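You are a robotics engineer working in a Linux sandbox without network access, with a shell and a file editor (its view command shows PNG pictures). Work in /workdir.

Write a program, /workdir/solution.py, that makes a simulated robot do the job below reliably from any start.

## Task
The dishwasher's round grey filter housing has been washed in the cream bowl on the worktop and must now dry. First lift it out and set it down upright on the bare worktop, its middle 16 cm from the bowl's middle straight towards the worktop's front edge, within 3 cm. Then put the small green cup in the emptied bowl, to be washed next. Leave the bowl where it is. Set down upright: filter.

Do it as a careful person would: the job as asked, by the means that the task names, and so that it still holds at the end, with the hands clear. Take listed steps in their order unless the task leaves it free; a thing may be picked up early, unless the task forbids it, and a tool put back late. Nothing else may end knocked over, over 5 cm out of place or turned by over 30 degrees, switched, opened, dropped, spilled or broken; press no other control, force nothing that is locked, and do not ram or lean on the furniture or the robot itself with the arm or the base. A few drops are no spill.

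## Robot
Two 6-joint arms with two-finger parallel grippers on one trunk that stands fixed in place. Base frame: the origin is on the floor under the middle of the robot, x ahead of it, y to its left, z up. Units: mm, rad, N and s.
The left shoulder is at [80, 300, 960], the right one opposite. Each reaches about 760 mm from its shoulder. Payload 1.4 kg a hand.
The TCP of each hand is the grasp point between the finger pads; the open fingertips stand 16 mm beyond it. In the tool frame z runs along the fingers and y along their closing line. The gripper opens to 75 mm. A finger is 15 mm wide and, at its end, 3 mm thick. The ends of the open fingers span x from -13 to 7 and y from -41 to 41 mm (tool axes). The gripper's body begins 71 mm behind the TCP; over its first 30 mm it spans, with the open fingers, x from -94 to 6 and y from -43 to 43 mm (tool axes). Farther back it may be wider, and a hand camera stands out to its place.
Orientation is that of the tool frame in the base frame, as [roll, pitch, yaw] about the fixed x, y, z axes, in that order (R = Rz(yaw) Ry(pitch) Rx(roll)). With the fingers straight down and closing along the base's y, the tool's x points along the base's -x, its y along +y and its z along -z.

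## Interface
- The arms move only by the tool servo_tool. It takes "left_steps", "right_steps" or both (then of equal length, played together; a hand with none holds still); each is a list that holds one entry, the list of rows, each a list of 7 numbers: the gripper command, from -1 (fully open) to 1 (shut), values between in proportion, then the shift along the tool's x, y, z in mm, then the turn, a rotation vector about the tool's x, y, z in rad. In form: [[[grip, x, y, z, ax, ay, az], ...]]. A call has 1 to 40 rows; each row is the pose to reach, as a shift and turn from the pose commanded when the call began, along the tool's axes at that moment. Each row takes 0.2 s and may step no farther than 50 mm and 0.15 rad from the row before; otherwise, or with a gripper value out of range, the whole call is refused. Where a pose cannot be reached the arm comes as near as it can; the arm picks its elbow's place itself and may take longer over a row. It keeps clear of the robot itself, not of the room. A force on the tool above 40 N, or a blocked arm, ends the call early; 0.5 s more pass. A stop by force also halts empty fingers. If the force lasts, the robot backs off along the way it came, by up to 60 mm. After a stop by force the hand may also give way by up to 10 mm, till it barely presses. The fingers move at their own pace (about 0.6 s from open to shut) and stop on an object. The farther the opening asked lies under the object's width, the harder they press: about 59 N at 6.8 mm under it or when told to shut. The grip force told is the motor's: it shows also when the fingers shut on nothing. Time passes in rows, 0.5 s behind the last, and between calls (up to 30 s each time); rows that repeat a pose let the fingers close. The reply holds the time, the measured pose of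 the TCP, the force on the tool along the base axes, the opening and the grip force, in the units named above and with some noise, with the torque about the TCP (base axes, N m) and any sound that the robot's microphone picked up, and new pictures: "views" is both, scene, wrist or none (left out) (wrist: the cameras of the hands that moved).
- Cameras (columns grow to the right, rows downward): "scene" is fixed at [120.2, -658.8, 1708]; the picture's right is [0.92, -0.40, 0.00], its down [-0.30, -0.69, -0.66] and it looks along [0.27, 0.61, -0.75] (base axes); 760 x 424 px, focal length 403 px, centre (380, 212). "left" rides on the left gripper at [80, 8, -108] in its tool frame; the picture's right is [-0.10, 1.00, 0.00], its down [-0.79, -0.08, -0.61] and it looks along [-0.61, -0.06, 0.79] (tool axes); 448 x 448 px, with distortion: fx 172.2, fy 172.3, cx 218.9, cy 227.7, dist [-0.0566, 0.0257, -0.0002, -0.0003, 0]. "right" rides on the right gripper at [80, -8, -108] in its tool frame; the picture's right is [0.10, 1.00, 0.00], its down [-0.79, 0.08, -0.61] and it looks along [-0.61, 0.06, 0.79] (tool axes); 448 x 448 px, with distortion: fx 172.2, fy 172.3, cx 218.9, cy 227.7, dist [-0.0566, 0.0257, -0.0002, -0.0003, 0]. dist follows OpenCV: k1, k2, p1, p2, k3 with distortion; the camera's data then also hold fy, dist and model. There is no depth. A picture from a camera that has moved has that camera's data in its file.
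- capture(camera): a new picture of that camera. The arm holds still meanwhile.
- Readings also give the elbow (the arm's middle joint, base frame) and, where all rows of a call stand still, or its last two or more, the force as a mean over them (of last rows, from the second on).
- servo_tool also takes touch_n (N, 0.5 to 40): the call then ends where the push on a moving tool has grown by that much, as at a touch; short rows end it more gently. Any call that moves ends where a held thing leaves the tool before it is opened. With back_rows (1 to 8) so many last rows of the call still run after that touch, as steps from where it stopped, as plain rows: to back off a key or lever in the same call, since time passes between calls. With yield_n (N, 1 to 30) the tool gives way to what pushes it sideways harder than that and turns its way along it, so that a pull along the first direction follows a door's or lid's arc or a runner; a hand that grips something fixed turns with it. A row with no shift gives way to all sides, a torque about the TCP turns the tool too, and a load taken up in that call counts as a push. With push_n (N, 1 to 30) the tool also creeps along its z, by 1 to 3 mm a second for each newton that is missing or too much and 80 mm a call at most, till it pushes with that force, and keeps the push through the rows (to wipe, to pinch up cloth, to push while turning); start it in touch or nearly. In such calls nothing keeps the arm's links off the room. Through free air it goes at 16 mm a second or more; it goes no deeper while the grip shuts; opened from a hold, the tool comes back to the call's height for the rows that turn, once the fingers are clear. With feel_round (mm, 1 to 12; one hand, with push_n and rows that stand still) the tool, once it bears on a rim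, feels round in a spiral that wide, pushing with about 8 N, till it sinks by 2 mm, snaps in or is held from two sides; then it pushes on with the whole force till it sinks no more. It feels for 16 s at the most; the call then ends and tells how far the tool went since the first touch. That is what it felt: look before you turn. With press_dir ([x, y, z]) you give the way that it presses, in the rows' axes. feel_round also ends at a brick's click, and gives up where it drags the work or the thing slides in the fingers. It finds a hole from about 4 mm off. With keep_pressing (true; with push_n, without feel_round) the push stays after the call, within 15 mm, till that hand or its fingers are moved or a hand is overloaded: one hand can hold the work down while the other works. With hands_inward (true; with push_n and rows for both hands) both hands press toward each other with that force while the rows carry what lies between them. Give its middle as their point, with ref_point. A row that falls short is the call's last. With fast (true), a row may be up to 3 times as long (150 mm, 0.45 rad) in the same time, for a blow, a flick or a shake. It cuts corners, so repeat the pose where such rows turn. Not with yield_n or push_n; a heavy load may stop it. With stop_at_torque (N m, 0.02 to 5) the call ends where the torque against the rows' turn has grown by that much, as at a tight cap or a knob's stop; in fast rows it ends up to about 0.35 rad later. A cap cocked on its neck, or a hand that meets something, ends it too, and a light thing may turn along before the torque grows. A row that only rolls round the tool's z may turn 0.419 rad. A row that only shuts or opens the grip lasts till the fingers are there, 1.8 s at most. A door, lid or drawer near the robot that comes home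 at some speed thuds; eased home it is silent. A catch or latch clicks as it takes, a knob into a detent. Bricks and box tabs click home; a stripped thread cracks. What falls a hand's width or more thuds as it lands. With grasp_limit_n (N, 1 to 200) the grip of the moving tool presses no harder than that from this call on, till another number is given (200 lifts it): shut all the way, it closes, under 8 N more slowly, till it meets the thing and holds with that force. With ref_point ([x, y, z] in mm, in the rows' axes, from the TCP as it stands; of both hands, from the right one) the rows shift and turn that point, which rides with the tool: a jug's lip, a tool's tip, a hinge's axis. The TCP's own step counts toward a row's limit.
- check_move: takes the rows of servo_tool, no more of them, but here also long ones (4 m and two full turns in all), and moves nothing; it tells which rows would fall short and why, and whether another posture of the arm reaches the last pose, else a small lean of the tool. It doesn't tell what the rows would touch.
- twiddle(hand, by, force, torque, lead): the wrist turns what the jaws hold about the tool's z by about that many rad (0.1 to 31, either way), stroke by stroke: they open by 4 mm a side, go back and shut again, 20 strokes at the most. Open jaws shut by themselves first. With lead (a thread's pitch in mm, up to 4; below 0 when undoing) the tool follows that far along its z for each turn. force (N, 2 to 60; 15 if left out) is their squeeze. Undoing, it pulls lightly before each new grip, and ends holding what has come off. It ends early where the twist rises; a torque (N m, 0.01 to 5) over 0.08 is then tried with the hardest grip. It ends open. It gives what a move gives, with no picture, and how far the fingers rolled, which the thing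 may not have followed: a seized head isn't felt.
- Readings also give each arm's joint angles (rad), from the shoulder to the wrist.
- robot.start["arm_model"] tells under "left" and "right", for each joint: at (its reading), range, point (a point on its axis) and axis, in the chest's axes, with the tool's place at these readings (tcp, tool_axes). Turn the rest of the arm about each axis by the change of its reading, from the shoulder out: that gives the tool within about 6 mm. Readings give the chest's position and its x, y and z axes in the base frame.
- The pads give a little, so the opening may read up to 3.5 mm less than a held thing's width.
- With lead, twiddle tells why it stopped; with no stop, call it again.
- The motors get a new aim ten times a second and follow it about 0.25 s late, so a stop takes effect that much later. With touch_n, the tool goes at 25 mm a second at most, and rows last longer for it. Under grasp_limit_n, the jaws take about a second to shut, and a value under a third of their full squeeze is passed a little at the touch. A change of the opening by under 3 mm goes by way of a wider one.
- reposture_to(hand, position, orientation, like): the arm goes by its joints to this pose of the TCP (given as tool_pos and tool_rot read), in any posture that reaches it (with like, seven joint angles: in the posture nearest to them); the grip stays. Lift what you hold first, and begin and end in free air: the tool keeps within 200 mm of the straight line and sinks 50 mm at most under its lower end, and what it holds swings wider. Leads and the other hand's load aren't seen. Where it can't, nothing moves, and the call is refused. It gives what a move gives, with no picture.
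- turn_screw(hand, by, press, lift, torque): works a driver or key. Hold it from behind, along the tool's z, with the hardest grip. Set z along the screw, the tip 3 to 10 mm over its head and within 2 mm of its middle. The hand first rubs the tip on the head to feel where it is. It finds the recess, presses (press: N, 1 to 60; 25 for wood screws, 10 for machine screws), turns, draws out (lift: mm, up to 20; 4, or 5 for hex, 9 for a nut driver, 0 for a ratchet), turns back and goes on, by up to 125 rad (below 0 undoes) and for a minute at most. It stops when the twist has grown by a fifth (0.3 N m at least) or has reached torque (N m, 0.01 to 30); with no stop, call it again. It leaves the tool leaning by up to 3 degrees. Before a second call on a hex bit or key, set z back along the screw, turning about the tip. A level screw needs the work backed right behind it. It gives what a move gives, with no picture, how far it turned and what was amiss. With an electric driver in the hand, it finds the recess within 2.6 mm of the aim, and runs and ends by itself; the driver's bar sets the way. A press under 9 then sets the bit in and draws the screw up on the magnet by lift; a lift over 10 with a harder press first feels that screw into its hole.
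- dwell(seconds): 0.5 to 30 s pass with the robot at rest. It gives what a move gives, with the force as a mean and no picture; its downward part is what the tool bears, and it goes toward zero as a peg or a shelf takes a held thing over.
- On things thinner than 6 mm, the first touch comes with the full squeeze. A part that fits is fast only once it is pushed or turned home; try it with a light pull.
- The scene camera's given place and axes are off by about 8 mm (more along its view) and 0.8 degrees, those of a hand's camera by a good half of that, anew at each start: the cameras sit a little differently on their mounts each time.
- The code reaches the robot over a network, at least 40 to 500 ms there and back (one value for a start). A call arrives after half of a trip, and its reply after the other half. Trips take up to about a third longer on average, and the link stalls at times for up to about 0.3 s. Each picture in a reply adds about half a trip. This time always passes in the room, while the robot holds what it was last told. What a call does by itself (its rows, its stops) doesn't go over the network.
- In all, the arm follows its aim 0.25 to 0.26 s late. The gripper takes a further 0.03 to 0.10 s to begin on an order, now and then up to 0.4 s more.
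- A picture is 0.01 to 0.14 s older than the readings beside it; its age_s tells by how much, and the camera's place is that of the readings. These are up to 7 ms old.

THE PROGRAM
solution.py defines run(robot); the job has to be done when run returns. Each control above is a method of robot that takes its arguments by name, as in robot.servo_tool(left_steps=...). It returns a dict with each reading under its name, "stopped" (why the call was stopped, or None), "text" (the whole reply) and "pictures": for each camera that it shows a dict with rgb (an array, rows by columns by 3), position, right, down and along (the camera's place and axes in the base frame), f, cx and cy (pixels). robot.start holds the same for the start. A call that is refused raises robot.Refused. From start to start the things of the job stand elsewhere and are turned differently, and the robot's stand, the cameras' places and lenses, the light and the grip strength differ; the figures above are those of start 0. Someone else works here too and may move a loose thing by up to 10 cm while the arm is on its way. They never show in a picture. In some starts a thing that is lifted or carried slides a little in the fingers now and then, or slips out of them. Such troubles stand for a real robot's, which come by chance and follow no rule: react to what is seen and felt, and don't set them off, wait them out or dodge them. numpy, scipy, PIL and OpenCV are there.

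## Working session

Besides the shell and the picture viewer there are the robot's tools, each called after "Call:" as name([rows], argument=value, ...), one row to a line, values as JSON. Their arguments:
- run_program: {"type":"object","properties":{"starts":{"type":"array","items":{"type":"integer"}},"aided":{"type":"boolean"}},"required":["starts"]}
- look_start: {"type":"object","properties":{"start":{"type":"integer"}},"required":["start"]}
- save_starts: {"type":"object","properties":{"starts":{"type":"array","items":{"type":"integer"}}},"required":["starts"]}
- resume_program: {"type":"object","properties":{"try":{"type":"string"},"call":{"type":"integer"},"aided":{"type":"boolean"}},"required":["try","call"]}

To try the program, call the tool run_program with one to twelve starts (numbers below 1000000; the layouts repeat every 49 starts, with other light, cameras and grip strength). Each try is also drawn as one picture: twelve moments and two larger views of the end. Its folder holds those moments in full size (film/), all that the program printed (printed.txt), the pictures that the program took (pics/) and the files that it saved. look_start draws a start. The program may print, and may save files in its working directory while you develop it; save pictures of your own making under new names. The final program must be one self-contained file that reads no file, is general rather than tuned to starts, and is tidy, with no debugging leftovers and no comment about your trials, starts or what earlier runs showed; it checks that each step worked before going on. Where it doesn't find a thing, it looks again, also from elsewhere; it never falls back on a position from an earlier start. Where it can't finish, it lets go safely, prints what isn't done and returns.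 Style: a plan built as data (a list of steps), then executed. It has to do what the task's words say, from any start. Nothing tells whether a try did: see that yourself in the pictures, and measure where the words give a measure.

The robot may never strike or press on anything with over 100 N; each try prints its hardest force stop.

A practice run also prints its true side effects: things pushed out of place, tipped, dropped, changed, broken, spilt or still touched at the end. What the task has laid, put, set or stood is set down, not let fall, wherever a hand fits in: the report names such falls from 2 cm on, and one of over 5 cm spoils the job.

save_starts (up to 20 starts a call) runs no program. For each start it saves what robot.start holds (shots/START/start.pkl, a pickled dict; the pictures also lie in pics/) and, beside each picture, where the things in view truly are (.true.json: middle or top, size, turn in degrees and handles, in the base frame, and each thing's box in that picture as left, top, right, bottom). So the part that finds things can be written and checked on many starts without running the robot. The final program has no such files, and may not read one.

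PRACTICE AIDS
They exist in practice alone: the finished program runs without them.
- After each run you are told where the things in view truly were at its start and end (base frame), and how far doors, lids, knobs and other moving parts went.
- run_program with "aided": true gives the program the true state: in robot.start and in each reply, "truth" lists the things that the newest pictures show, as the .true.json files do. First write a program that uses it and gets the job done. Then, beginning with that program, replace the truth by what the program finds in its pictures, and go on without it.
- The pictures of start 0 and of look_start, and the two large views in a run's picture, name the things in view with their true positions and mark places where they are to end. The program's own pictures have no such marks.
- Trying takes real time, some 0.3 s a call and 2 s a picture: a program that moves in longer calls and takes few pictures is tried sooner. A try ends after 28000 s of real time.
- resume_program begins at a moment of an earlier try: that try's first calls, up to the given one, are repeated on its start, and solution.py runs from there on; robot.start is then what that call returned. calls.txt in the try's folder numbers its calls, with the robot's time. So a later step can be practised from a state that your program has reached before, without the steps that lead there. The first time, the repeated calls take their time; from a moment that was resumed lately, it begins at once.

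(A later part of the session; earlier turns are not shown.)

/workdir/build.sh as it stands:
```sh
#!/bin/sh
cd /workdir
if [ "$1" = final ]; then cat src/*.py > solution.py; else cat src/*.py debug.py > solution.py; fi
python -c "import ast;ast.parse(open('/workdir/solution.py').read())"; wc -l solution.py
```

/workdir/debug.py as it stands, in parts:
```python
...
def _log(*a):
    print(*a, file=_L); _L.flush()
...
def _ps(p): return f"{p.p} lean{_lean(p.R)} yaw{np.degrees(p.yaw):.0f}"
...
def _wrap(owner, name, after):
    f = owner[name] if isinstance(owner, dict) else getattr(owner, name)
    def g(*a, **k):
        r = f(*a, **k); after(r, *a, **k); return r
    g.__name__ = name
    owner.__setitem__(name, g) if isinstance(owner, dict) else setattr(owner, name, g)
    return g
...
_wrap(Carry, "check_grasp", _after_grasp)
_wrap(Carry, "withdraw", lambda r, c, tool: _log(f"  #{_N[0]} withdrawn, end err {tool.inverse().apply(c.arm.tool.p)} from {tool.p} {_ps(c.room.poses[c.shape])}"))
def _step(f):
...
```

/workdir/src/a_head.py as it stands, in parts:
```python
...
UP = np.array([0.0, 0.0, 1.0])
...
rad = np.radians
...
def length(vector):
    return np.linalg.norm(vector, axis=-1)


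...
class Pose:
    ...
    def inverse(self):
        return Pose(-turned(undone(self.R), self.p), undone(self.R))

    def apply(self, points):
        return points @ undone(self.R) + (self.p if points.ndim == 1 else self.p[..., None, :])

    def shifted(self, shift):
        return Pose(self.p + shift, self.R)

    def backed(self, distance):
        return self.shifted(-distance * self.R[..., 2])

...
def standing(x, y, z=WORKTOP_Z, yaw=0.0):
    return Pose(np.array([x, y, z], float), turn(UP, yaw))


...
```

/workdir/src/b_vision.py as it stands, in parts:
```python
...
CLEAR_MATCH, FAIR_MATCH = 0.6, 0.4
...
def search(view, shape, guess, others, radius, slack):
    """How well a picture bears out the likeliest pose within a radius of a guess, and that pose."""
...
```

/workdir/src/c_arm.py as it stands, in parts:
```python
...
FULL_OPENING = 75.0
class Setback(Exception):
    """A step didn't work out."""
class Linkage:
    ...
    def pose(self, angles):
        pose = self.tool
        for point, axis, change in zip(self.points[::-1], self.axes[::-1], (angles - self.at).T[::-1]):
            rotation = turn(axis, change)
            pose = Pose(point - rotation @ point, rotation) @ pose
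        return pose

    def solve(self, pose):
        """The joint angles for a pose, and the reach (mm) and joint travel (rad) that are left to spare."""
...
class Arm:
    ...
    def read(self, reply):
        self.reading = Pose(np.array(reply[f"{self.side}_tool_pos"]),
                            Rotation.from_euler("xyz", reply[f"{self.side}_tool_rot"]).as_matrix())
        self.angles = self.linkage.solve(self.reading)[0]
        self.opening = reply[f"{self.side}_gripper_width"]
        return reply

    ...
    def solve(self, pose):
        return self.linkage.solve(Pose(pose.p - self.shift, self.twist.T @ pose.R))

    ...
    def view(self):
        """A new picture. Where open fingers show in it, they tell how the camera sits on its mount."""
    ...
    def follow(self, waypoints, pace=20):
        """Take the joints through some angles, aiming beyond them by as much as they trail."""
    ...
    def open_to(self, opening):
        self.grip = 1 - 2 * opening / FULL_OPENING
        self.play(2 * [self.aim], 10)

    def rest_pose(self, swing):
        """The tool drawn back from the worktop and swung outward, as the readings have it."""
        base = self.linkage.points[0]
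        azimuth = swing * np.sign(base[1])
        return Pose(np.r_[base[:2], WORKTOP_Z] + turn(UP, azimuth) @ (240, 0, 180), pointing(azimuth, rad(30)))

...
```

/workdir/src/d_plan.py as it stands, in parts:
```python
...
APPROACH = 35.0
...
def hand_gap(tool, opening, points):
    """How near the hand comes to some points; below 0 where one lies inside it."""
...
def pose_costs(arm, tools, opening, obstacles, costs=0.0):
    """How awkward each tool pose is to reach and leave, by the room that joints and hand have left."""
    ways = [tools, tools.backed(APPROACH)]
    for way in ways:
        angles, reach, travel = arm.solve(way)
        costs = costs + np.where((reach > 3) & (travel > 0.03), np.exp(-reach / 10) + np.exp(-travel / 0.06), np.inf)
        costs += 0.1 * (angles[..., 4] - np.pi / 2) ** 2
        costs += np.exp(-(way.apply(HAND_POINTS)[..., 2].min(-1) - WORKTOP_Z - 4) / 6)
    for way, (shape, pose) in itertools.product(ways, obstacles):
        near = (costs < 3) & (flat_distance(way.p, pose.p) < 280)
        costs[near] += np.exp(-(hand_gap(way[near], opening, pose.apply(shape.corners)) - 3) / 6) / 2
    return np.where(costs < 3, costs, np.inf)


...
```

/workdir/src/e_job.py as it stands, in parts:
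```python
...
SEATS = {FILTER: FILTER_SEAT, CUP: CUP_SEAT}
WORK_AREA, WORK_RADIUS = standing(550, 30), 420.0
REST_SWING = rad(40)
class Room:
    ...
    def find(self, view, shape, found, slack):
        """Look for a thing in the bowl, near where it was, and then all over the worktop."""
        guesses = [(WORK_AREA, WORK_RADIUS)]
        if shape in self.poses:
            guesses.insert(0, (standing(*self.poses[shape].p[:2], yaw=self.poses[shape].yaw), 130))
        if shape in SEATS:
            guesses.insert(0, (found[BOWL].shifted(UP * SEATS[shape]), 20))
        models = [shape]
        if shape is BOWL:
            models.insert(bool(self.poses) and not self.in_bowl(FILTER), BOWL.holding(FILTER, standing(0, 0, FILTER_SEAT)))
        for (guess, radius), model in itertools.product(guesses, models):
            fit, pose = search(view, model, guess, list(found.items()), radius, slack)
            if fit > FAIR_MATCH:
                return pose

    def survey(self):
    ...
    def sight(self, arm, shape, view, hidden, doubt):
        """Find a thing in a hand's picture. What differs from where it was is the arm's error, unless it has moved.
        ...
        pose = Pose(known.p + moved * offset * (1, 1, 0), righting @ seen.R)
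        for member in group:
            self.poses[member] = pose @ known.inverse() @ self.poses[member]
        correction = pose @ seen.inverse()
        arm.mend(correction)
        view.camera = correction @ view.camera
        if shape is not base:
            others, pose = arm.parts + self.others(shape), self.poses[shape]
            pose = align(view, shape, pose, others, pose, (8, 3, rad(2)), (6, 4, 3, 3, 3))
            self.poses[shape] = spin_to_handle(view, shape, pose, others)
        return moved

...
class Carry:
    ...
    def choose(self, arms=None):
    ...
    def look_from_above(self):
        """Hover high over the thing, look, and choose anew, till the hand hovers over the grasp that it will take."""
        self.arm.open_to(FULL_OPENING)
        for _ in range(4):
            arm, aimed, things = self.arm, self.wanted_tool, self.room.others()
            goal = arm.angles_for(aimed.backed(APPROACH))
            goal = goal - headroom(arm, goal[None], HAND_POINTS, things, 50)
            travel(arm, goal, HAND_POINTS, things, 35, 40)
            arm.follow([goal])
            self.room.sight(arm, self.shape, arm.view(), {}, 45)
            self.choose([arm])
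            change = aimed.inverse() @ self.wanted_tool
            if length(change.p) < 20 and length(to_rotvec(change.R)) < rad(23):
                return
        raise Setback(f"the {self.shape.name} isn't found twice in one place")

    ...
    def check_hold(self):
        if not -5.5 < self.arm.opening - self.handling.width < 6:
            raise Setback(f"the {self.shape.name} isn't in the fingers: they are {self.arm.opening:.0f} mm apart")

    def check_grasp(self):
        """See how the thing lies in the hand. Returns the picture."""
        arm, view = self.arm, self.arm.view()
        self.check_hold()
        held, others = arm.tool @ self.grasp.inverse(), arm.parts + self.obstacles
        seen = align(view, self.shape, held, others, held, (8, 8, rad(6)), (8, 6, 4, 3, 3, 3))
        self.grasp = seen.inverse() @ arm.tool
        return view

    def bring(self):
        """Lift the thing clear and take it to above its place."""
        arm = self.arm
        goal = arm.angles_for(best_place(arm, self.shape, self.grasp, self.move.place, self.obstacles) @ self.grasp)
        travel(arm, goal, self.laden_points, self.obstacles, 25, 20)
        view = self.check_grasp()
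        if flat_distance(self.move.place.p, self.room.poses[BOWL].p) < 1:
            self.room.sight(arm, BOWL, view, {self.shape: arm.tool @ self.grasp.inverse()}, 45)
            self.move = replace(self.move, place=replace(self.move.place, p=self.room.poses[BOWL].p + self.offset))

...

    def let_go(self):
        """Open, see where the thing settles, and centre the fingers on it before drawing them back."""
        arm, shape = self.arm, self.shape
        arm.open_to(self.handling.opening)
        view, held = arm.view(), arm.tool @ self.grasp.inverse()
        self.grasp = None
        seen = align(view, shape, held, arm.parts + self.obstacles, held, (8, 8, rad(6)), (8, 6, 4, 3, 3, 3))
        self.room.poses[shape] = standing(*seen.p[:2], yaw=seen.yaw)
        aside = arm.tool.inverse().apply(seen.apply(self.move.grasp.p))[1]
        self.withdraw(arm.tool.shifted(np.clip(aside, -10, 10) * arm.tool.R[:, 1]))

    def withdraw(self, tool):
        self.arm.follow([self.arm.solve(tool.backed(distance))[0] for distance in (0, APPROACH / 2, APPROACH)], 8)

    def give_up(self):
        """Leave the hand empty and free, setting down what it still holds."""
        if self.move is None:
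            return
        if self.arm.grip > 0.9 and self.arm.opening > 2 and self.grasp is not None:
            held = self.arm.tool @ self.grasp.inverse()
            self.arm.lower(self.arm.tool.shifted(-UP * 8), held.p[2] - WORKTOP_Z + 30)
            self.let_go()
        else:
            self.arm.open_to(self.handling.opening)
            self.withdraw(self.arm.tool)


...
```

View /workdir/view/z.png

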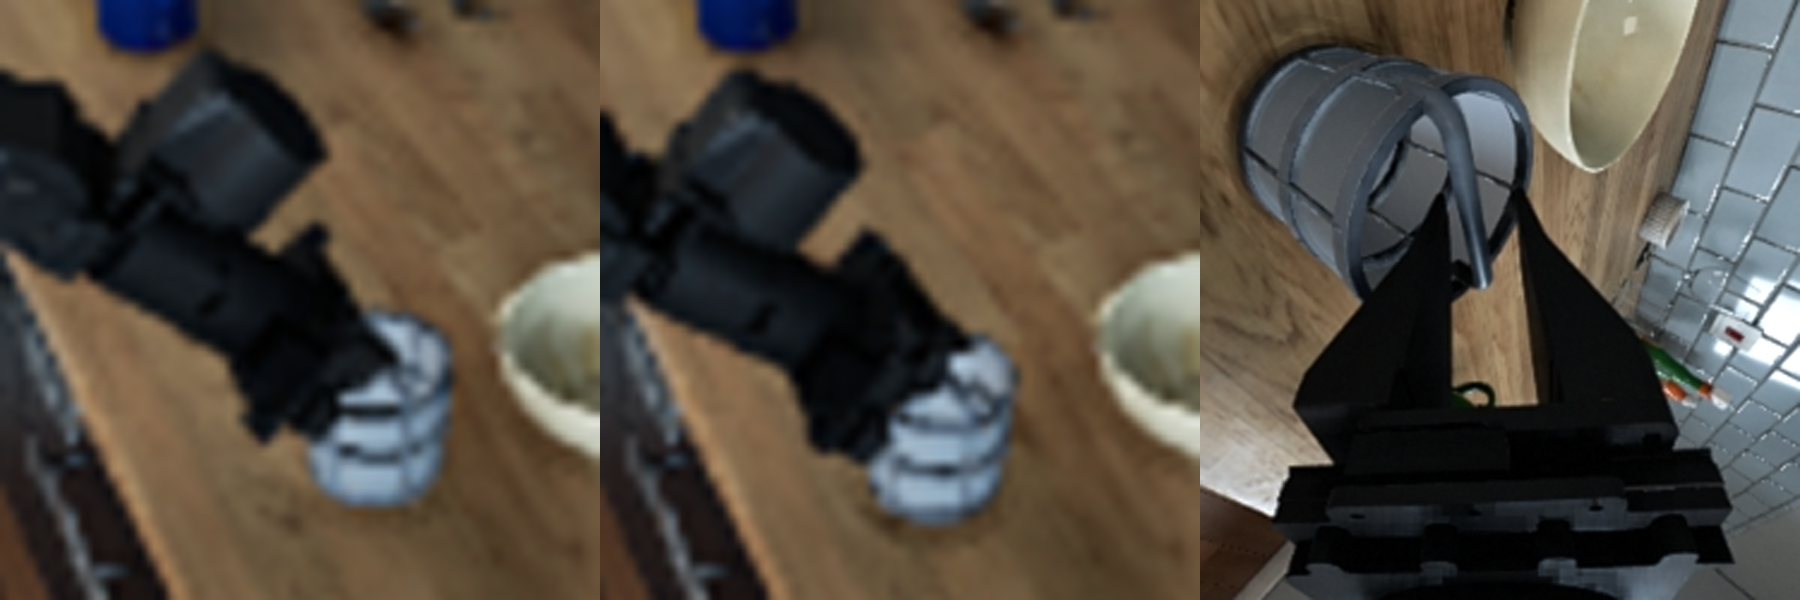

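```bash
cd /workdir; cut -c1-200 runs/013_start1/trace.txt | sed -e 's/cmd-read.*sag/sag/' | grep -v "search\|mount" | sed -n 14,140p
```

```text
  #11 l t19.8 at [ 521.4  157.8 1061.5] sag [ 0.  -3.2  1.4 -1.1 -2.4 -1.9] w23.8 F[-3.0, 0.0, -0.4]
     reach err [-0.4 -0.3  1.7] [ 0.1 -0.2 -0.4]
  #12 truth [('filter', [546.0, 150.0, 968.0], -90.0, 0), ('cup', [533.0, -144.0, 938.0], 172.0, 0), ('bowl', [546.0, 150.0, 944.0], -90.0, 0)]
  #12 sight filter moved False shift [  0.2  -5.1 -22.8] twist [0.6 5.3 0. ] [543.8 139.8 925.3] lean[-1.9 -1. ] yaw-86
  #13 l t22.9 at [ 529.1  152.9 1035.3] sag [-0.2 -2.7  3.2 -2.9 -1.9  1.1] w23.8 F[2.6, -1.0, 3.0]
  #14 l t24.1 at [ 529.2  153.  1030. ] sag [-0.5 -2.8  6.2 -3.6 -1.7 -0.1] w23.8 F[-7.4, 0.5, -2.8]
  #15 l t25.6 at [ 528.1  153.6 1031.6] sag [-0.1 -3.7  3.2 -0.5  0.2  0.4] w23.8 F[2.9, -1.0, -0.3]
     reach err [-0.5  0.1 -1.3] [-0.   0.1 -0.2]
  #16 truth [('filter', [546.0, 150.0, 968.0], -90.0, 0), ('cup', [533.0, -144.0, 938.0], 172.0, 0), ('bowl', [546.0, 150.0, 944.0], -90.0, 0)]
  #16 sight filter moved False shift [ -0.2  -5.6 -23.4] twist [0.2 5.3 0. ] [543.3 139.4 924.7] lean[-2.  -0.5] yaw-87
  #17 l t28.8 at [ 532.5  149.3 1020.1] sag [ 0.3 -3.3  1.   0.3  1.5  1.3] w23.8 F[-3.8, 2.3, -2.8]
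  #18 l t30.0 at [ 534.6  148.8 1021.1] sag [-0.  -0.8 -4.8  2.4  1.5 -0. ] w23.8 F[-5.4, 2.9, -2.7]
     reach err [ 0.2 -0.3 -0.9] [ 0.1 -0.  -0.1]
  #19 l t31.7 at [ 542.3  144.5 1010.4] sag [-0.4 -1.  -5.8  3.5  0.9  0.3] w23.8 F[-0.6, 0.7, 1.4]
  #20 l t33.0 at [ 542.8  143.5 1008.9] sag [ 1.1 -0.  -3.3  1.3  1.8  2.7] w23.8 F[0.0, 1.1, 1.6]
     reach err [1.  0.5 1.5] [-0.1 -0.3 -0.1]
#20 STEP grip cpu 3
  #21 l t34.2 at [ 541.3  143.8 1006.7] sag [ 2.1  0.1 -2.   1.6  2.9  4.1] w6.9 F[-4.0, 1.4, -0.3]
#21 STEP bring cpu 3
  #22 !! stopped in row 9 (left hand): the held thing left the tool; the commanded pose is now the measured one ['clock: 36.8', 'stopped in row 9 (left hand): the held thing left the tool; the command
#22 PRINT Setback: the left arm stopped short: stopped in row 9 (left hand): the held thing left the tool; the commanded pose is now the measured one
  #23 l t38.1 at [ 507.2  151.1 1112.2] sag [ 2.1  0.1 -2.   1.6  2.9  4.1] w24.2 F[-2.0, -0.5, -2.2]
  #24 l t40.5 at [ 487.5  163.8 1135. ] sag [ 2.1  0.1 -2.   1.6  2.9  4.1] w24.2 F[0.6, -1.0, -1.5]
  #24 withdrawn, end err [ -0.   -0.8 -32.7] from [ 507.2  151.1 1112.2] [543.3 139.4 924.7] lean[-2.  -0.5] yaw-87
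  #25 l t46.4 at [ 244.9  448.4 1070.7] sag [ 0.9 -1.6 -2.6  2.5  1.5  1.4] w24.2 F[1.8, -0.1, 1.3]
  #28 truth [('filter', [546.0, 150.0, 968.0], -92.0, 9), ('cup', [533.0, -144.0, 938.0], 172.0, 0), ('bowl', [546.0, 150.0, 944.0], -90.0, 0)]
#30 SURVEY {'bowl': '[543.6 140.7 910. ] lean[0. 0.] yaw-0', 'filter': '[545.3 140.9 924. ] lean[0. 0.] yaw-92', 'cup': '[ 543.4 -152.3  910. ] lean[0. 0.] yaw173'}
#30 STEP choose cpu 4
  choose filter left cost 0.07 az-21 t31 r71 -> az-29 t31 r188 place [383.6 140.7 910. ] lean[0. 0.] yaw-100
#30 STEP look_from_above cpu 5
  #31 l t52.7 at [ 243.7  448.3 1067.1] sag [0. 0. 0. 0. 0. 0.] w75.1 F[0.7, -1.2, 1.0]
  #32 l t58.6 at [ 509.1  158.1 1095.3] sag [0. 0. 0. 0. 0. 0.] w75.1 F[-4.4, 1.7, -3.2]
  #33 l t59.9 at [ 510.6  154.8 1098.6] sag [  0.9   3.3 -11.7   5.8  -2.8  -2.4] w75.1 F[-4.1, 2.3, -3.0]
  #34 truth [('filter', [546.0, 150.0, 968.0], -92.0, 9), ('cup', [533.0, -144.0, 938.0], 172.0, 0), ('bowl', [546.0, 150.0, 944.0], -90.0, 0)]
  #34 sight filter moved False shift [  3.3  -2.  -26.5] twist [1.6 5.1 0.1] [542.5 140.7 923.3] lean[-0.6  1.7] yaw-107
  choose filter left cost 0.07 az-19 t29 r71 -> az-20 t30 r195 place [383.6 140.7 910. ] lean[0. 0.] yaw-110
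  #35 l t69.1 at [ 512.6  150.1 1097.3] sag [  1.7   3.4 -14.7   7.7   0.3   0.2] w75.1 F[1.8, -1.5, 2.3]
  #36 l t70.3 at [ 510.7  150.2 1098.1] sag [ 1.2 -0.4 -7.8  4.2 -0.2  0.8] w75.1 F[4.3, -1.3, 2.9]
  #37 truth [('filter', [546.0, 150.0, 968.0], -92.0, 9), ('cup', [533.0, -144.0, 938.0], 172.0, 0), ('bowl', [546.0, 150.0, 944.0], -90.0, 0)]
  #37 sight filter moved False shift [ -0.4 -10.  -26. ] twist [2.2 6.2 0.1] [541.4 140.3 923.4] lean[0.2 2.4] yaw-97
  choose filter left cost 0.07 az-28 t29 r70 -> az-29 t31 r194 place [383.6 140.7 910. ] lean[0. 0.] yaw-100
  #38 l t79.6 at [ 512.6  155.5 1100.1] sag [ 0.6 -0.5 -4.9  1.8 -0.3 -0. ] w75.1 F[3.9, 0.3, 2.6]
  #39 l t80.9 at [ 512.   152.7 1097. ] sag [ 0.9  0.1 -1.4  0.2 -1.4 -0.5] w75.1 F[3.7, -0.2, 2.0]
  #40 truth [('filter', [546.0, 150.0, 968.0], -92.0, 9), ('cup', [533.0, -144.0, 938.0], 172.0, 0), ('bowl', [546.0, 150.0, 944.0], -90.0, 0)]
  #40 sight filter moved False shift [  2.7  -2.9 -27. ] twist [1.2 5.2 0.1] [540.7 140.2 923.5] lean[-0.3  4.1] yaw-86
  choose filter left cost 0.07 az-31 t36 r86 -> az-32 t40 r215 place [383.6 140.7 910. ] lean[0. 0.] yaw-90
#40 STEP close_in cpu 7
  #41 l t84.1 at [ 515.1  159.9 1095.8] sag [-0.5  1.6 -3.8  2.8 -0.5  0. ] w23.6 F[0.0, 0.3, -1.0]
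  #42 l t86.8 at [ 522.8  155.7 1058.2] sag [-0.5  1.6 -3.8  2.8 -0.5  0. ] w23.6 F[0.0, -0.2, 1.0]
     reach err [0.1 0.5 0.9] [ 0.1  0.  -0.3]
  #43 truth [('filter', [546.0, 150.0, 968.0], -92.0, 9), ('cup', [533.0, -144.0, 938.0], 172.0, 0), ('bowl', [546.0, 150.0, 944.0], -90.0, 0)]
  #43 sight filter moved False shift [  0.8  -5.6 -24. ] twist [1.1 5.  0.1] [539.4 140.4 924.2] lean[-0.5  6.3] yaw-90
  #44 l t90.0 at [ 532.7  152.5 1029. ] sag [ 0.4  1.1 -1.3  0.1  0.9  2.4] w23.6 F[-1.2, 0.1, -0.1]
  #45 l t91.2 at [ 534.2  152.2 1028.8] sag [ 0.1  2.9 -6.4  2.8 -0.   1.7] w23.6 F[-5.5, 0.7, -2.7]
  #46 l t92.5 at [ 532.9  153.  1030.2] sag [ 0.1  1.4 -7.   3.5 -0.5  1.2] w23.6 F[0.5, -1.4, -1.5]
     reach err [-0.8  0.9 -0.7] [-0.   0.3 -0.1]
  #47 truth [('filter', [546.0, 150.0, 968.0], -92.0, 9), ('cup', [533.0, -144.0, 938.0], 172.0, 0), ('bowl', [546.0, 150.0, 944.0], -90.0, 0)]
  #47 sight filter moved False shift [ -0.5  -6.9 -24.2] twist [1.3 4.6 0.1] [538.  139.8 924.3] lean[-1.   7.5] yaw-90
  #48 l t95.7 at [ 541.1  147.7 1019.6] sag [ 1.2  1.3 -6.8  1.1  1.2  2.3] w23.6 F[-5.0, 0.1, -2.4]
     reach err [ 1.1 -0.4 -1.1] [ 0.  -0.2  0. ]
  #49 l t97.5 at [ 547.1  142.5 1007.6] sag [ 0.9  0.7 -8.4  4.3  0.4  2.1] w23.6 F[-1.1, 0.9, 0.9]
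     reach err [-0.5  0.6  1.4] [-0.1  0.1  0.2]
#49 STEP grip cpu 8
  #50 l t98.8 at [ 547.5  142.6 1006.7] sag [ 1.4  1.5 -7.1  2.4  0.9  0.6] w6.9 F[-2.9, 2.1, -0.3]
#50 STEP bring cpu 8
  #51 l t102.9 at [ 361.   154.1 1059.3] sag [ 1.4  1.5 -7.1  2.4  0.9  0.6] w6.9 F[3.4, -0.2, 3.1]
  #52 truth [('filter', [379.0, 159.0, 1015.0], -92.0, 8), ('cup', [533.0, -144.0, 938.0], 172.0, 0), ('bowl', [546.0, 150.0, 944.0], -90.0, 0)]
  #52 in hand [  7.5 -22.6  34.8] planned [ 10.8 -22.1  31.6] turn [ 1.  -0.2 -0.5] [375.2 140.2 977.1] lean[-6.3 -7.9] yaw-90
#52 STEP set_down cpu 8
  #53 l t106.7 at [ 376.5  147.4 1009.2] sag [ 0.1  2.9 -5.4 -9.3 -0.7 -2.9] w6.9 F[-2.1, 2.6, -2.3]
  #54 l t108.4 at [ 381.8  145.6 1023.5] sag [ -0.8  -0.5  -6.5 -11.4  -1.   -4. ] w6.9 F[-3.1, 2.0, -5.1]
  #55 l t109.7 at [ 380.2  146.9 1029.4] sag [ -0.2  -3.1 -12.1  -6.3  -1.2  -3.1] w6.9 F[1.2, 0.3, -2.9]
     reach err [-0.7  1.5  0.1] [ 0.1 -0.1  0.4]
  #56 l t111.2 at [ 381.3  145.2 1012.7] sag [ -0.1  -1.3 -13.4  -6.7  -3.4  -4.4] w6.9 F[0.2, -0.3, 0.1]
  #57 l t112.2 at [ 382.2  145.4 1009.3] sag [  0.9  -4.2  -8.5 -12.3  -1.   -2.3] w6.9 F[-0.6, -0.2, 0.5]
  #58 l t113.3 at [ 381.7  144.9 1005.3] sag [  0.9  -4.2  -8.5 -12.3  -1.   -2.3] w6.9 F[-0.9, 0.2, 1.1]
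  #59 l t114.4 at [ 381.7  144.9 1001.2] sag [  0.9  -4.2  -8.5 -12.3  -1.   -2.3] w6.9 F[0.0, -0.9, 1.2]
  #60 l t115.5 at [381.4 144.9 998.4] sag [  0.9  -4.2  -8.5 -12.3  -1.   -2.3] w6.9 F[-0.3, -0.2, 0.7]
  #61 l t116.6 at [383.5 144.3 998. ] sag [  0.9  -4.2  -8.5 -12.3  -1.   -2.3] w6.9 F[0.2, -0.4, 0.6]
  #62 l t117.8 at [385.2 141.8 997.6] sag [  0.9  -4.2  -8.5 -12.3  -1.   -2.3] w6.9 F[1.8, 0.4, 2.7]
  #63 l t119.1 at [386.2 141.2 998.4] sag [  0.9  -4.2  -8.5 -12.3  -1.   -2.3] w6.9 F[0.7, 0.6, 0.9]
#63 STEP let_go cpu 9
  #64 l t120.4 at [386.2 140.8 998.3] sag [  0.9  -4.2  -8.5 -12.3  -1.   -2.3] w23.9 F[-0.1, -0.1, 0.3]
  #65 truth [('filter', [398.0, 153.0, 954.0], -93.0, 0), ('cup', [533.0, -144.0, 938.0], 172.0, 0), ('bowl', [546.0, 150.0, 944.0], -90.0, 0)]
  #66 l t124.3 at [ 368.   151.8 1030.1] sag [  0.9  -4.2  -8.5 -12.3  -1.   -2.3] w23.9 F[0.9, 0.1, -2.4]
  #66 withdrawn, end err [ -2.8   5.4 -37.8] from [385.9 140.8 998.1] [391.4 134.4 910. ] lean[0. 0.] yaw-91
  #67 l t130.6 at [ 232.7  434.8 1093.9] sag [-0.  -2.4 -5.8 -7.9 -2.3 -2.1] w23.9 F[0.6, -0.8, -1.7]
  #70 truth [('filter', [398.0, 153.0, 954.0], -93.0, 0), ('cup', [533.0, -144.0, 938.0], 172.0, 0), ('bowl', [546.0, 150.0, 944.0], -90.0, 0)]
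#72 SURVEY {'bowl': '[543.4 140.6 910. ] lean[0. 0.] yaw-0', 'filter': '[396.5 143.8 910. ] lean[0. 0.] yaw-91', 'cup': '[ 543.1 -152.5  910. ] lean[0. 0.] yaw173'}
#72 STEP choose cpu 10
  choose cup left cost 0.70 az-37 t55 r28 -> az-40 t55 r149 place [543.4 140.6 917. ] lean[0. 0.] yaw170
#72 STEP look_from_above cpu 10
  #73 l t136.9 at [ 243.3  446.9 1064.2] sag [0. 0. 0. 0. 0. 0.] w74.9 F[-1.2, -1.4, -3.1]
  #74 l t143.0 at [ 514.2 -130.2 1032.9] sag [0. 0. 0. 0. 0. 0.] w74.9 F[3.6, -2.5, 3.2]
  #75 l t144.2 at [ 514.6 -131.1 1032.5] sag [-0.5  2.7 -9.1  6.9 -1.  -2.1] w74.9 F[-4.8, 4.2, -2.7]
  #76 truth [('filter', [398.0, 153.0, 954.0], -93.0, 0), ('cup', [533.0, -144.0, 938.0], 172.0, 0), ('bowl', [546.0, 150.0, 944.0], -90.0, 0)]
  #76 sight cup moved False shift [ 10.4   4.  -36.5] twist [4.2 2.5 0.2] [ 543.1 -152.5  910. ] lean[-0.  0.] yaw173
  choose cup left cost 0.73 az-47 t55 r26 -> az-40 t55 r147 place [543.4 140.6 917. ] lean[0. 0.] yaw180
#76 STEP close_in cpu 10
  #77 l t146.9 at [ 525.5 -120.2 1020.3] sag [ -0.5   1.7 -10.9   7.7   1.7  -0.2] w74.9 F[-4.4, 4.8, -2.9]
  #78 l t149.8 at [ 517.9 -124.9  997.2] sag [ -0.5   1.7 -10.9   7.7   1.7  -0.2] w74.9 F[-5.9, 5.0, -3.1]
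     reach err [-0.   0.7  1.4] [-0.1 -0.2  0.2]
  #79 truth [('filter', [398.0, 153.0, 954.0], -93.0, 0), ('cup', [533.0, -144.0, 938.0], 172.0, 0), ('bowl', [546.0, 150.0, 944.0], -90.0, 0)]
  #79 sight cup moved False shift [  7.1   4.1 -32.4] twist [3.8 3.5 0.2] [ 543.1 -152.5  910. ] lean[-0. -0.] yaw173
  #80 l t152.9 at [ 525.4 -135.4  973.5] sag [ -0.5   4.  -13.5   9.8   0.5  -0.7] w74.9 F[-4.7, 5.3, -1.0]
     reach err [-1.  -0.9  1.3] [-0.   0.2 -0.1]
  #81 truth [('filter', [398.0, 153.0, 954.0], -93.0, 0), ('cup', [533.0, -144.0, 938.0], 172.0, 0), ('bowl', [546.0, 150.0, 944.0], -90.0, 0)]
  #81 sight cup moved False shift [  9.5   3.8 -32.8] twist [4.7 3.4 0.2] [ 543.1 -152.5  910. ] lean[-0. -0.] yaw173
  #82 l t155.7 at [ 532.5 -141.1  965. ] sag [ -1.1   3.4 -10.    6.1   1.1  -1.5] w74.9 F[-6.3, 4.8, -2.1]
     reach err [-0.8  0.9 -0. ] [ 0.5 -0.  -0. ]
  #83 l t157.5 at [ 544.2 -152.4  956.3] sag [-1.6  4.3 -9.9  3.  -0.7  0.4] w74.9 F[-10.4, 9.8, -2.8]
     reach err [1.1 0.1 1.3] [-0.1 -0.2  0.1]
#83 STEP grip cpu 11
  #84 l t158.8 at [ 543.1 -154.   956.8] sag [-1.3  3.8 -8.1  3.  -1.5  0.4] w60.2 F[-1.4, 1.9, 0.1]
#84 STEP bring cpu 11
  #85 l t164.7 at [ 522.   145.5 1064.3] sag [-1.3  3.8 -8.1  3.  -1.5  0.4] w60.2 F[4.4, -1.1, 1.5]
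  #86 truth [('filter', [398.0, 153.0, 954.0], -93.0, 0), ('cup', [515.0, 139.0, 1047.0], -180.0, 11), ('bowl', [546.0, 150.0, 944.0], -90.0, 0)]
  #86 in hand [15.1 -0.3 10.5] planned [13.9  0.   9.8] turn [ 0.1 -0.   0. ] [ 530.9  143.4 1018.8] lean[ -2.4 -11.4] yaw180
  #86 sight bowl moved False shift [  5.7  -7.6 -31.7] twist [2.1 4.2 0.1] [543.4 140.6 910. ] lean[ 0. -0.] yaw-0
#86 STEP set_down cpu 12
  #87 l t170.3 at [ 529.9  145.  1035.9] sag [-2.5  2.  -7.9 -7.3 -5.  -0.3] w60.2 F[-4.3, 0.1, -3.3]
  #88 l t172.5 at [543.2 140.5 995.2] sag [ -1.1  -0.6 -11.1 -10.2  -4.1   0.5] w60.2 F[-4.0, 1.0, -2.5]
     reach err [-0.4 -0.4 -3.3] [-0.1  0.4  0.1]
  #89 l t174.0 at [543.9 140.3 983.8] sag [ -1.2  -1.8 -13.9  -7.8  -3.6  -1.1] w60.2 F[0.2, -0.1, 1.5]
  #90 l t175.1 at [544.7 140.6 978.7] sag [ -1.5  -2.8  -8.  -14.1  -3.3  -1.3] w60.2 F[0.2, -0.8, 0.0]
  #91 l t176.2 at [544.3 140.1 974.9] sag [ -1.5  -2.8  -8.  -14.1  -3.3  -1.3] w60.2 F[-1.2, -0.1, -0.1]
  #92 l t177.3 at [544.8 140.4 970.6] sag [ -1.5  -2.8  -8.  -14.1  -3.3  -1.3] w60.2 F[-0.6, 0.4, 0.7]
```

View /workdir/runs/013_start1/fits.jpg

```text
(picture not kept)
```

```bash
cd /workdir; for s in 1 22 0; do echo == $s; cut -c1-200 runs/013_start$s/trace.txt | grep -v "search\|mount" | tac | awk '/STEP bring/{print; exit} {print}' | tac | sed -e 's/sag \[[^]]*\]//' ; done | cut -c1-190; for s in 22 0; do grep "withdrawn" runs/013_start$s/trace.txt; done
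```

```text
== 1
#84 STEP bring cpu 11
  #85 l t164.7 at [ 522.   145.5 1064.3] cmd-read [ 1.9  1.1 12.8]  w60.2 F[4.4, -1.1, 1.5]
  #86 truth [('filter', [398.0, 153.0, 954.0], -93.0, 0), ('cup', [515.0, 139.0, 1047.0], -180.0, 11), ('bowl', [546.0, 150.0, 944.0], -90.0, 0)]
  #86 in hand [15.1 -0.3 10.5] planned [13.9  0.   9.8] turn [ 0.1 -0.   0. ] [ 530.9  143.4 1018.8] lean[ -2.4 -11.4] yaw180
  #86 sight bowl moved False shift [  5.7  -7.6 -31.7] twist [2.1 4.2 0.1] [543.4 140.6 910. ] lean[ 0. -0.] yaw-0
#86 STEP set_down cpu 12
  #87 l t170.3 at [ 529.9  145.  1035.9] cmd-read [5.5 0.3 7.6]  w60.2 F[-4.3, 0.1, -3.3]
  #88 l t172.5 at [543.2 140.5 995.2] cmd-read [ 4.4 -1.6  5.4]  w60.2 F[-4.0, 1.0, -2.5]
     reach err [-0.4 -0.4 -3.3] [-0.1  0.4  0.1]
  #89 l t174.0 at [543.9 140.3 983.8] cmd-read [ 3.9 -0.9 -0.4]  w60.2 F[0.2, -0.1, 1.5]
  #90 l t175.1 at [544.7 140.6 978.7] cmd-read [ 3.1 -1.2  0.7]  w60.2 F[0.2, -0.8, 0.0]
  #91 l t176.2 at [544.3 140.1 974.9] cmd-read [ 3.4 -0.7  0.5]  w60.2 F[-1.2, -0.1, -0.1]
  #92 l t177.3 at [544.8 140.4 970.6] cmd-read [ 2.9 -1.   0.8]  w60.2 F[-0.6, 0.4, 0.7]
  #93 l t178.3 at [545.5 140.8 966.6] cmd-read [ 2.1 -1.4  0.8]  w60.2 F[-0.2, -0.1, 0.6]
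  #94 l t179.4 at [545.3 141.  962.5] cmd-read [ 2.3 -1.6  0.9]  w60.2 F[-0.2, 0.6, 1.3]
  #95 l t180.5 at [545.2 140.3 958.4] cmd-read [ 2.4 -0.9  1. ]  w60.2 F[0.3, -0.7, 0.9]
  #96 l t181.6 at [546.9 140.2 958.2] cmd-read [ 0.6 -0.8 -2.8]  w60.2 F[0.6, 0.7, 1.5]
  #97 l t182.6 at [548.7 140.3 958.4] cmd-read [-1.2 -0.8 -7. ]  w60.2 F[0.0, 0.0, 2.6]
  #98 l t183.7 at [549.9 140.1 958.8] cmd-read [ 2.4 -0.6 -0.7]  w60.2 F[-1.1, 1.2, 1.2]
#98 STEP let_go cpu 12
  #99 l t185.0 at [550.2 139.6 959.2] cmd-read [ 2.1 -0.1 -1.1]  w75.1 F[-2.2, 0.2, -0.5]
  #100 truth [('filter', [398.0, 153.0, 954.0], -93.0, 0), ('cup', [540.0, 148.0, 946.0], -180.0, 0), ('bowl', [546.0, 150.0, 944.0], -90.0, 0)]
  #101 l t188.8 at [532.3 157.6 986.9] cmd-read [-2.7  1.1  2.2]  w75.1 F[3.8, -0.8, 0.2]
  #101 withdrawn, end err [ -9.    3.1 -36.4] from [550.  139.3 959.1] [551.3 139.2 910. ] lean[0. 0.] yaw180
  #102 l t193.5 at [ 239.7  438.5 1083.4] cmd-read [-1.5 -0.3  1.4]  w75.1 F[1.2, -0.9, 0.2]
  #105 truth [('filter', [398.0, 153.0, 954.0], -93.0, 0), ('cup', [540.0, 148.0, 946.0], -180.0, 0), ('bowl', [546.0, 150.0, 944.0], -90.0, 0)]
#107 SURVEY {'bowl': '[543.6 141.3 910. ] lean[0. 0.] yaw-0', 'filter': '[395.8 143.7 910. ] lean[0. 0.] yaw-91', 'cup': '[548.9 138.6 917. ] lean[0. 0.] yaw-178'}
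#107 PRINT Done.
== 22
#55 STEP bring cpu 6
  #56 l t107.0 at [ 616.5  160.3 1047.3] cmd-read [ 3.3 -0.8  3.7]  w59.4 F[-5.2, 0.3, -3.2]
  #57 truth [('filter', [458.0, 161.0, 954.0], -95.0, 0), ('cup', [612.0, 147.0, 1035.0], -85.0, 11), ('bowl', [620.0, 165.0, 944.0], -90.0, 0)]
  #57 in hand [11.6 -0.8 12.1] planned [12.  0. 12.] turn [-0.2 -3.  -0.4] [ 623.9  157.5 1003.1] lean[ -3.3 -10.6] yaw-85
  #57 sight bowl moved False shift [ 5.5 -4.  -6. ] twist [-2.5  1.   0. ] [628.6 156.4 910. ] lean[ 0. -0.] yaw0
#57 STEP set_down cpu 7
  #58 l t112.8 at [ 621.3  159.5 1036.2] cmd-read [ 3.8 -3.   2.7]  w59.3 F[-9.5, 2.3, -5.6]
  #59 l t115.1 at [629.1 157.1 993.2] cmd-read [ 2.9 -2.5  3.5]  w59.3 F[-7.6, 1.8, -5.1]
     reach err [-0.3  0.4 -3.6] [ 0.5  0.2 -0.1]
  #60 l t116.6 at [627.8 155.8 975.9] cmd-read [ 3.6 -2.9 16.4]  w59.3 F[2.4, 0.0, -0.9]
  #61 l t117.8 at [628.8 155.6 974.9] cmd-read [ 2.7 -2.7 13.4]  w59.3 F[8.5, -1.7, 1.8]
  #62 l t118.9 at [629.2 155.4 970.7] cmd-read [ 2.4 -2.6 13.6]  w59.3 F[7.4, -0.7, 0.5]
  #63 l t120.0 at [629.7 155.4 965.5] cmd-read [ 2.  -2.6 14.8]  w59.3 F[8.7, -2.0, 1.4]
  #64 l t121.2 at [629.7 155.1 964.5] cmd-read [ 2.1 -2.3 11.8]  w59.3 F[8.6, -1.8, 1.4]
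  #65 l t122.3 at [630.2 155.  964.2] cmd-read [ 1.7 -2.2  8.1]  w59.3 F[4.5, -1.0, 1.4]
  #66 l t123.5 at [630.9 154.4 967.3] cmd-read [ 3.2 -2.4 13.5]  w59.3 F[-4.6, 0.7, -3.8]
#66 STEP let_go cpu 7
  #67 l t124.9 at [632.5 153.9 968.4] cmd-read [ 1.6 -1.9 12.4]  w75.2 F[1.0, -0.8, -1.5]
  #68 truth [('filter', [458.0, 161.0, 954.0], -95.0, 0), ('cup', [628.0, 150.0, 946.0], -84.0, 0), ('bowl', [620.0, 165.0, 944.0], -90.0, 0)]
  #69 l t128.7 at [ 618.4  166.7 1001.9] cmd-read [-3.   1.7  5.4]  w75.2 F[6.5, -0.7, 1.7]
  #69 withdrawn, end err [ -8.9   2.1 -37.3] from [632.8 154.2 968.5] [632.1 153.2 910. ] lean[0. 0.] yaw-85
  #70 l t133.2 at [ 244.   444.5 1102.3] cmd-read [-2.8  0.1 -1.3]  w75.2 F[1.3, 1.0, 2.0]
  #73 truth [('filter', [458.0, 161.0, 954.0], -95.0, 0), ('cup', [628.0, 150.0, 946.0], -84.0, 0), ('bowl', [620.0, 165.0, 944.0], -90.0, 0)]
  #74 l t140.3 at [ 307.5  297.8 1081.4] cmd-read [-0.9 -1.7  0.9]  w75.2 F[0.2, 0.7, -1.0]
  #76 r t144.2 at [ 299.8 -299.4 1092.1] cmd-read [-0.9  0.6 -0.4]  w75.1 F[0.5, -1.0, 1.0]
  #78 truth [('filter', [458.0, 161.0, 954.0], -95.0, 0), ('cup', [628.0, 150.0, 946.0], -84.0, 0), ('bowl', [620.0, 165.0, 944.0], -90.0, 0)]
  #79 l t150.0 at [ 248.4  449.5 1085.2] cmd-read [-0.6 -0.2  1.9]  w75.2 F[-0.1, 0.7, -1.4]
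  #81 r t153.9 at [ 244.7 -454.6 1087.5] cmd-read [-0.8 -1.3  0.8]  w75.1 F[0.6, 0.2, -0.5]
#82 SURVEY {'bowl': '[628.7 156.9 910. ] lean[0. 0.] yaw0', 'filter': '[469.8 154.6 910. ] lean[0. 0.] yaw-96', 'cup': '[635.3 165.1 917. ] lean[0. 0.] yaw-143'}
#82 PRINT Done.
== 0
#56 STEP bring cpu 6
  #57 r t93.2 at [ 597.4   31.9 1052.5] cmd-read [2.7 3.7 8.6]  w60.5 F[-5.8, -4.3, -3.4]
  #58 truth [('filter', [425.0, 45.0, 954.0], -119.0, 0), ('cup', [576.0, 38.0, 1035.0], -99.0, 9), ('bowl', [585.0, 50.0, 944.0], -90.0, 0)]
  #58 in hand [15.3  0.1  9.5] planned [13.9  0.   9.8] turn [ 0.2 -2.1 -0.1] [ 602.7   35.5 1007.1] lean[ 5.5 -8.3] yaw-100
  #58 sight bowl moved False shift [ 19.2 -10.6  -0.8] twist [ 1.3 -0.4  0. ] [608.   36.8 910. ] lean[-0.  0.] yaw-0
#58 STEP set_down cpu 7
  #59 r t98.2 at [ 603.9   35.3 1040.6] cmd-read [1.9 2.  1.3]  w60.5 F[-6.2, -2.7, -2.9]
  #60 r t100.1 at [608.6  37.3 993.8] cmd-read [3.7 0.7 4.1]  w60.5 F[-3.5, -1.5, -1.4]
  #61 r t101.3 at [608.7  36.7 994. ] cmd-read [4.4 0.6 5.5]  w60.5 F[-7.7, -3.7, -3.4]
  #62 r t102.5 at [609.5  37.  995.6] cmd-read [3.9 0.7 5.4]  w60.5 F[-2.9, -1.0, -2.1]
     reach err [ 0.1 -0.7 -2.3] [-0.3  0.5 -0. ]
  #63 r t104.3 at [609.8  37.4 977.5] cmd-read [ 3.3  0.5 19.6]  w60.5 F[7.2, 4.4, 0.1]
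  #64 r t105.3 at [609.   36.8 974.3] cmd-read [ 4.2  1.1 18.8]  w60.5 F[5.8, 4.1, 0.5]
  #65 r t106.2 at [608.7  36.9 968.2] cmd-read [ 4.5  1.  20.9]  w60.5 F[1.0, 1.1, -2.2]
  #66 r t107.2 at [610.2  37.4 968. ] cmd-read [ 3.1  0.6 17.1]  w60.5 F[5.9, 3.6, 0.9]
  #67 r t108.2 at [611.1  38.1 965.9] cmd-read [ 2.3 -0.1 15.2]  w60.5 F[7.5, 4.6, 1.3]
  #68 r t109.1 at [611.7  38.8 965.7] cmd-read [ 1.7 -0.7 11.4]  w60.5 F[7.0, 4.1, 1.4]
  #69 r t110.1 at [612.1  38.8 966. ] cmd-read [ 3.   0.5 19.4]  w60.5 F[6.1, 4.5, -0.4]
#69 STEP let_go cpu 7
  #70 r t111.3 at [612.4  38.8 967.8] cmd-read [ 2.7  0.5 17.6]  w74.9 F[3.3, 2.1, -1.1]
  #71 truth [('filter', [425.0, 45.0, 954.0], -119.0, 0), ('cup', [588.0, 45.0, 946.0], -100.0, 0), ('bowl', [585.0, 50.0, 944.0], -90.0, 0)]
  #72 r t114.7 at [592.1  23.6 997. ] cmd-read [ 1.  -2.   8.6]  w74.9 F[6.3, 4.6, 1.9]
  #72 withdrawn, end err [ -8.7   1.2 -37.5] from [612.3  39.  968. ] [611.7  38.5 910. ] lean[0. 0.] yaw-100
  #74 r t121.0 at [ 258.1 -460.1 1107.4] cmd-read [-2.6  0.4 -1.1]  w74.9 F[0.3, -2.3, 3.2]
  #76 truth [('filter', [425.0, 45.0, 954.0], -119.0, 0), ('cup', [588.0, 45.0, 946.0], -100.0, 0), ('bowl', [585.0, 50.0, 944.0], -90.0, 0)]
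  #77 l t126.2 at [ 327.4  307.9 1072.6] cmd-read [-2.6 -3.6 -0.7]  w23.9 F[1.5, 0.8, 1.9]
  #79 r t129.5 at [ 320.  -309.8 1087.7] cmd-read [ 0.4 -0.5 -0.2]  w74.9 F[1.1, -0.8, 0.1]
  #81 truth [('filter', [425.0, 45.0, 954.0], -119.0, 0), ('cup', [588.0, 45.0, 946.0], -100.0, 0), ('bowl', [585.0, 50.0, 944.0], -90.0, 0)]
  #82 l t133.2 at [ 269.5  455.5 1075.2] cmd-read [-2.7  2.5  0.1]  w23.9 F[-0.7, -2.0, -2.1]
  #84 r t136.6 at [ 261.9 -463.  1089.7] cmd-read [ 0.3 -1.3  1.3]  w74.9 F[0.3, 2.1, -2.6]
#85 SURVEY {'bowl': '[608.4  37.6 910. ] lean[0. 0.] yaw-0', 'filter': '[449.5  35.3 910. ] lean[0. 0.] yaw62', 'cup': '[615.3  44.2 917. ] lean[0. 0.] yaw-83'}
#85 PRINT Done.
  #35 withdrawn, end err [ -3.2  10.2 -38.5] from [467.4 157.8 995. ] [470.5 152.7 910. ] lean[0. 0.] yaw-90
  #69 withdrawn, end err [ -8.9   2.1 -37.3] from [632.8 154.2 968.5] [632.1 153.2 910. ] lean[0. 0.] yaw-85
  #37 withdrawn, end err [ -3.7  10.1 -39.3] from [448.9  31.  992.8] [455.4  30.8 910. ] lean[0. 0.] yaw70
  #72 withdrawn, end err [ -8.7   1.2 -37.5] from [612.3  39.  968. ] [611.7  38.5 910. ] lean[0. 0.] yaw-100
```

```bash
cd /workdir; python - <<'EOF'
p='src/e_job.py'; s=open(p).read()
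old=s[s.index("    def let_go(self):"):s.index("    def give_up(self):")]
new='''    def let_go(self):
        """Open, centre the fingers on the thing as it has settled, draw them back, and see that it stays."""
        arm, shape, grasp = self.arm, self.shape, self.grasp
        arm.release(max(opening for opening in np.arange(self.handling.opening, FULL_OPENING + 1, 2)
                        if opening == self.handling.opening or hand_gap(grasp, opening, shape.corners) > 4))
        self.check_grasp()
        stood = arm.tool @ self.grasp.inverse()
        self.room.poses[shape], self.grasp = standing(*stood.p[:2], yaw=stood.yaw), None
        aside = arm.tool.inverse().apply(stood.apply(self.move.grasp.p))[1]
        tool = arm.tool.shifted(np.clip(aside, -10, 10) * arm.tool.R[:, 1])
        for _ in range(3):
            self.withdraw(tool)
            fit, seen = search(arm.view(), shape, stood, arm.parts + self.obstacles, 40, (20, 20, rad(8)))
            if fit < FAIR_MATCH or length(seen.apply(grasp.p) - arm.tool.p) > APPROACH / 2:
                return
            tool = tool.shifted(-4 * UP)
        raise Setback(f"the {shape.name} clings to the fingers")

    def withdraw(self, tool):
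        self.arm.follow([self.arm.solve(tool.backed(distance))[0] for distance in (0, APPROACH / 2, APPROACH)], 8)

'''
s=s.replace(old,new)
s=s.replace("""        arm, view = self.arm, self.arm.view()
        self.check_hold()
        held,""","""        arm, view = self.arm, self.arm.view()
        held,""")
s=s.replace("""        view = self.check_grasp()
""","""        view = self.check_grasp()
        self.check_hold()
""")
s=s.replace("""        for _ in range(4):
            arm, aimed""","""        for look in range(4):
            arm, aimed""")
s=s.replace("""            self.room.sight(arm, self.shape, arm.view(), {}, 45)
            self.choose([arm])
""","""            if self.room.sight(arm, self.shape, arm.view(), {}, 45) or look == 0:
                self.choose([arm])
""")
s=s.replace("(8, 3, rad(2)), (6, 4, 3, 3, 3))","(8, 3, rad(6)), (8, 6, 4, 3, 3, 3))")
s=s.replace("""            if fit > FAIR_MATCH:
                return pose
""","""            if fit > FAIR_MATCH and pose.p[0] < FARTHEST_X:
                return pose
""")
s=s.replace("WORK_AREA, WORK_RADIUS = standing(550, 30), 420.0","WORK_AREA, WORK_RADIUS, FARTHEST_X = standing(550, 30), 420.0, 860.0")
s=s.replace("""            self.arm.open_to(self.handling.opening)
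            self.withdraw""","""            self.arm.release(self.handling.opening)
            self.withdraw""")
open(p,'w').write(s)
p='src/c_arm.py'; s=open(p).read()
s=s.replace("""    def rest_pose(""","""    def release(self, opening):
        self.open_to(opening)
        self.sag = np.zeros(6)

    def rest_pose(""")
open(p,'w').write(s)
p='src/d_plan.py'; s=open(p).read()
s=s.replace("""        costs += 0.1 * (angles[..., 4] - np.pi / 2) ** 2
""","""        costs += 0.1 * (angles[..., 4] - np.pi / 2) ** 2 + 0.002 * (angles[..., 5] - arm.angles[5]) ** 2
""")
open(p,'w').write(s)
p='debug.py'; s=open(p).read()
s=s.replace('''_wrap(Carry, "withdraw", lambda r, c, tool: _log(f"  #{_N[0]} withdrawn, end err {tool.inverse().apply(c.arm.tool.p)} from {tool.p} {_ps(c.room.poses[c.shape])}"))''','''_wrap(Carry, "withdraw", lambda r, c, tool: _log(f"  #{_N[0]} withdrawn {c.shape.name} w{c.arm.opening}, end err {tool.inverse().apply(c.arm.tool.p)} from {tool.p} {_ps(c.room.poses[c.shape])}"))''')
open(p,'w').write(s)
EOF
./build.sh
```

```text
1212 solution.py
```

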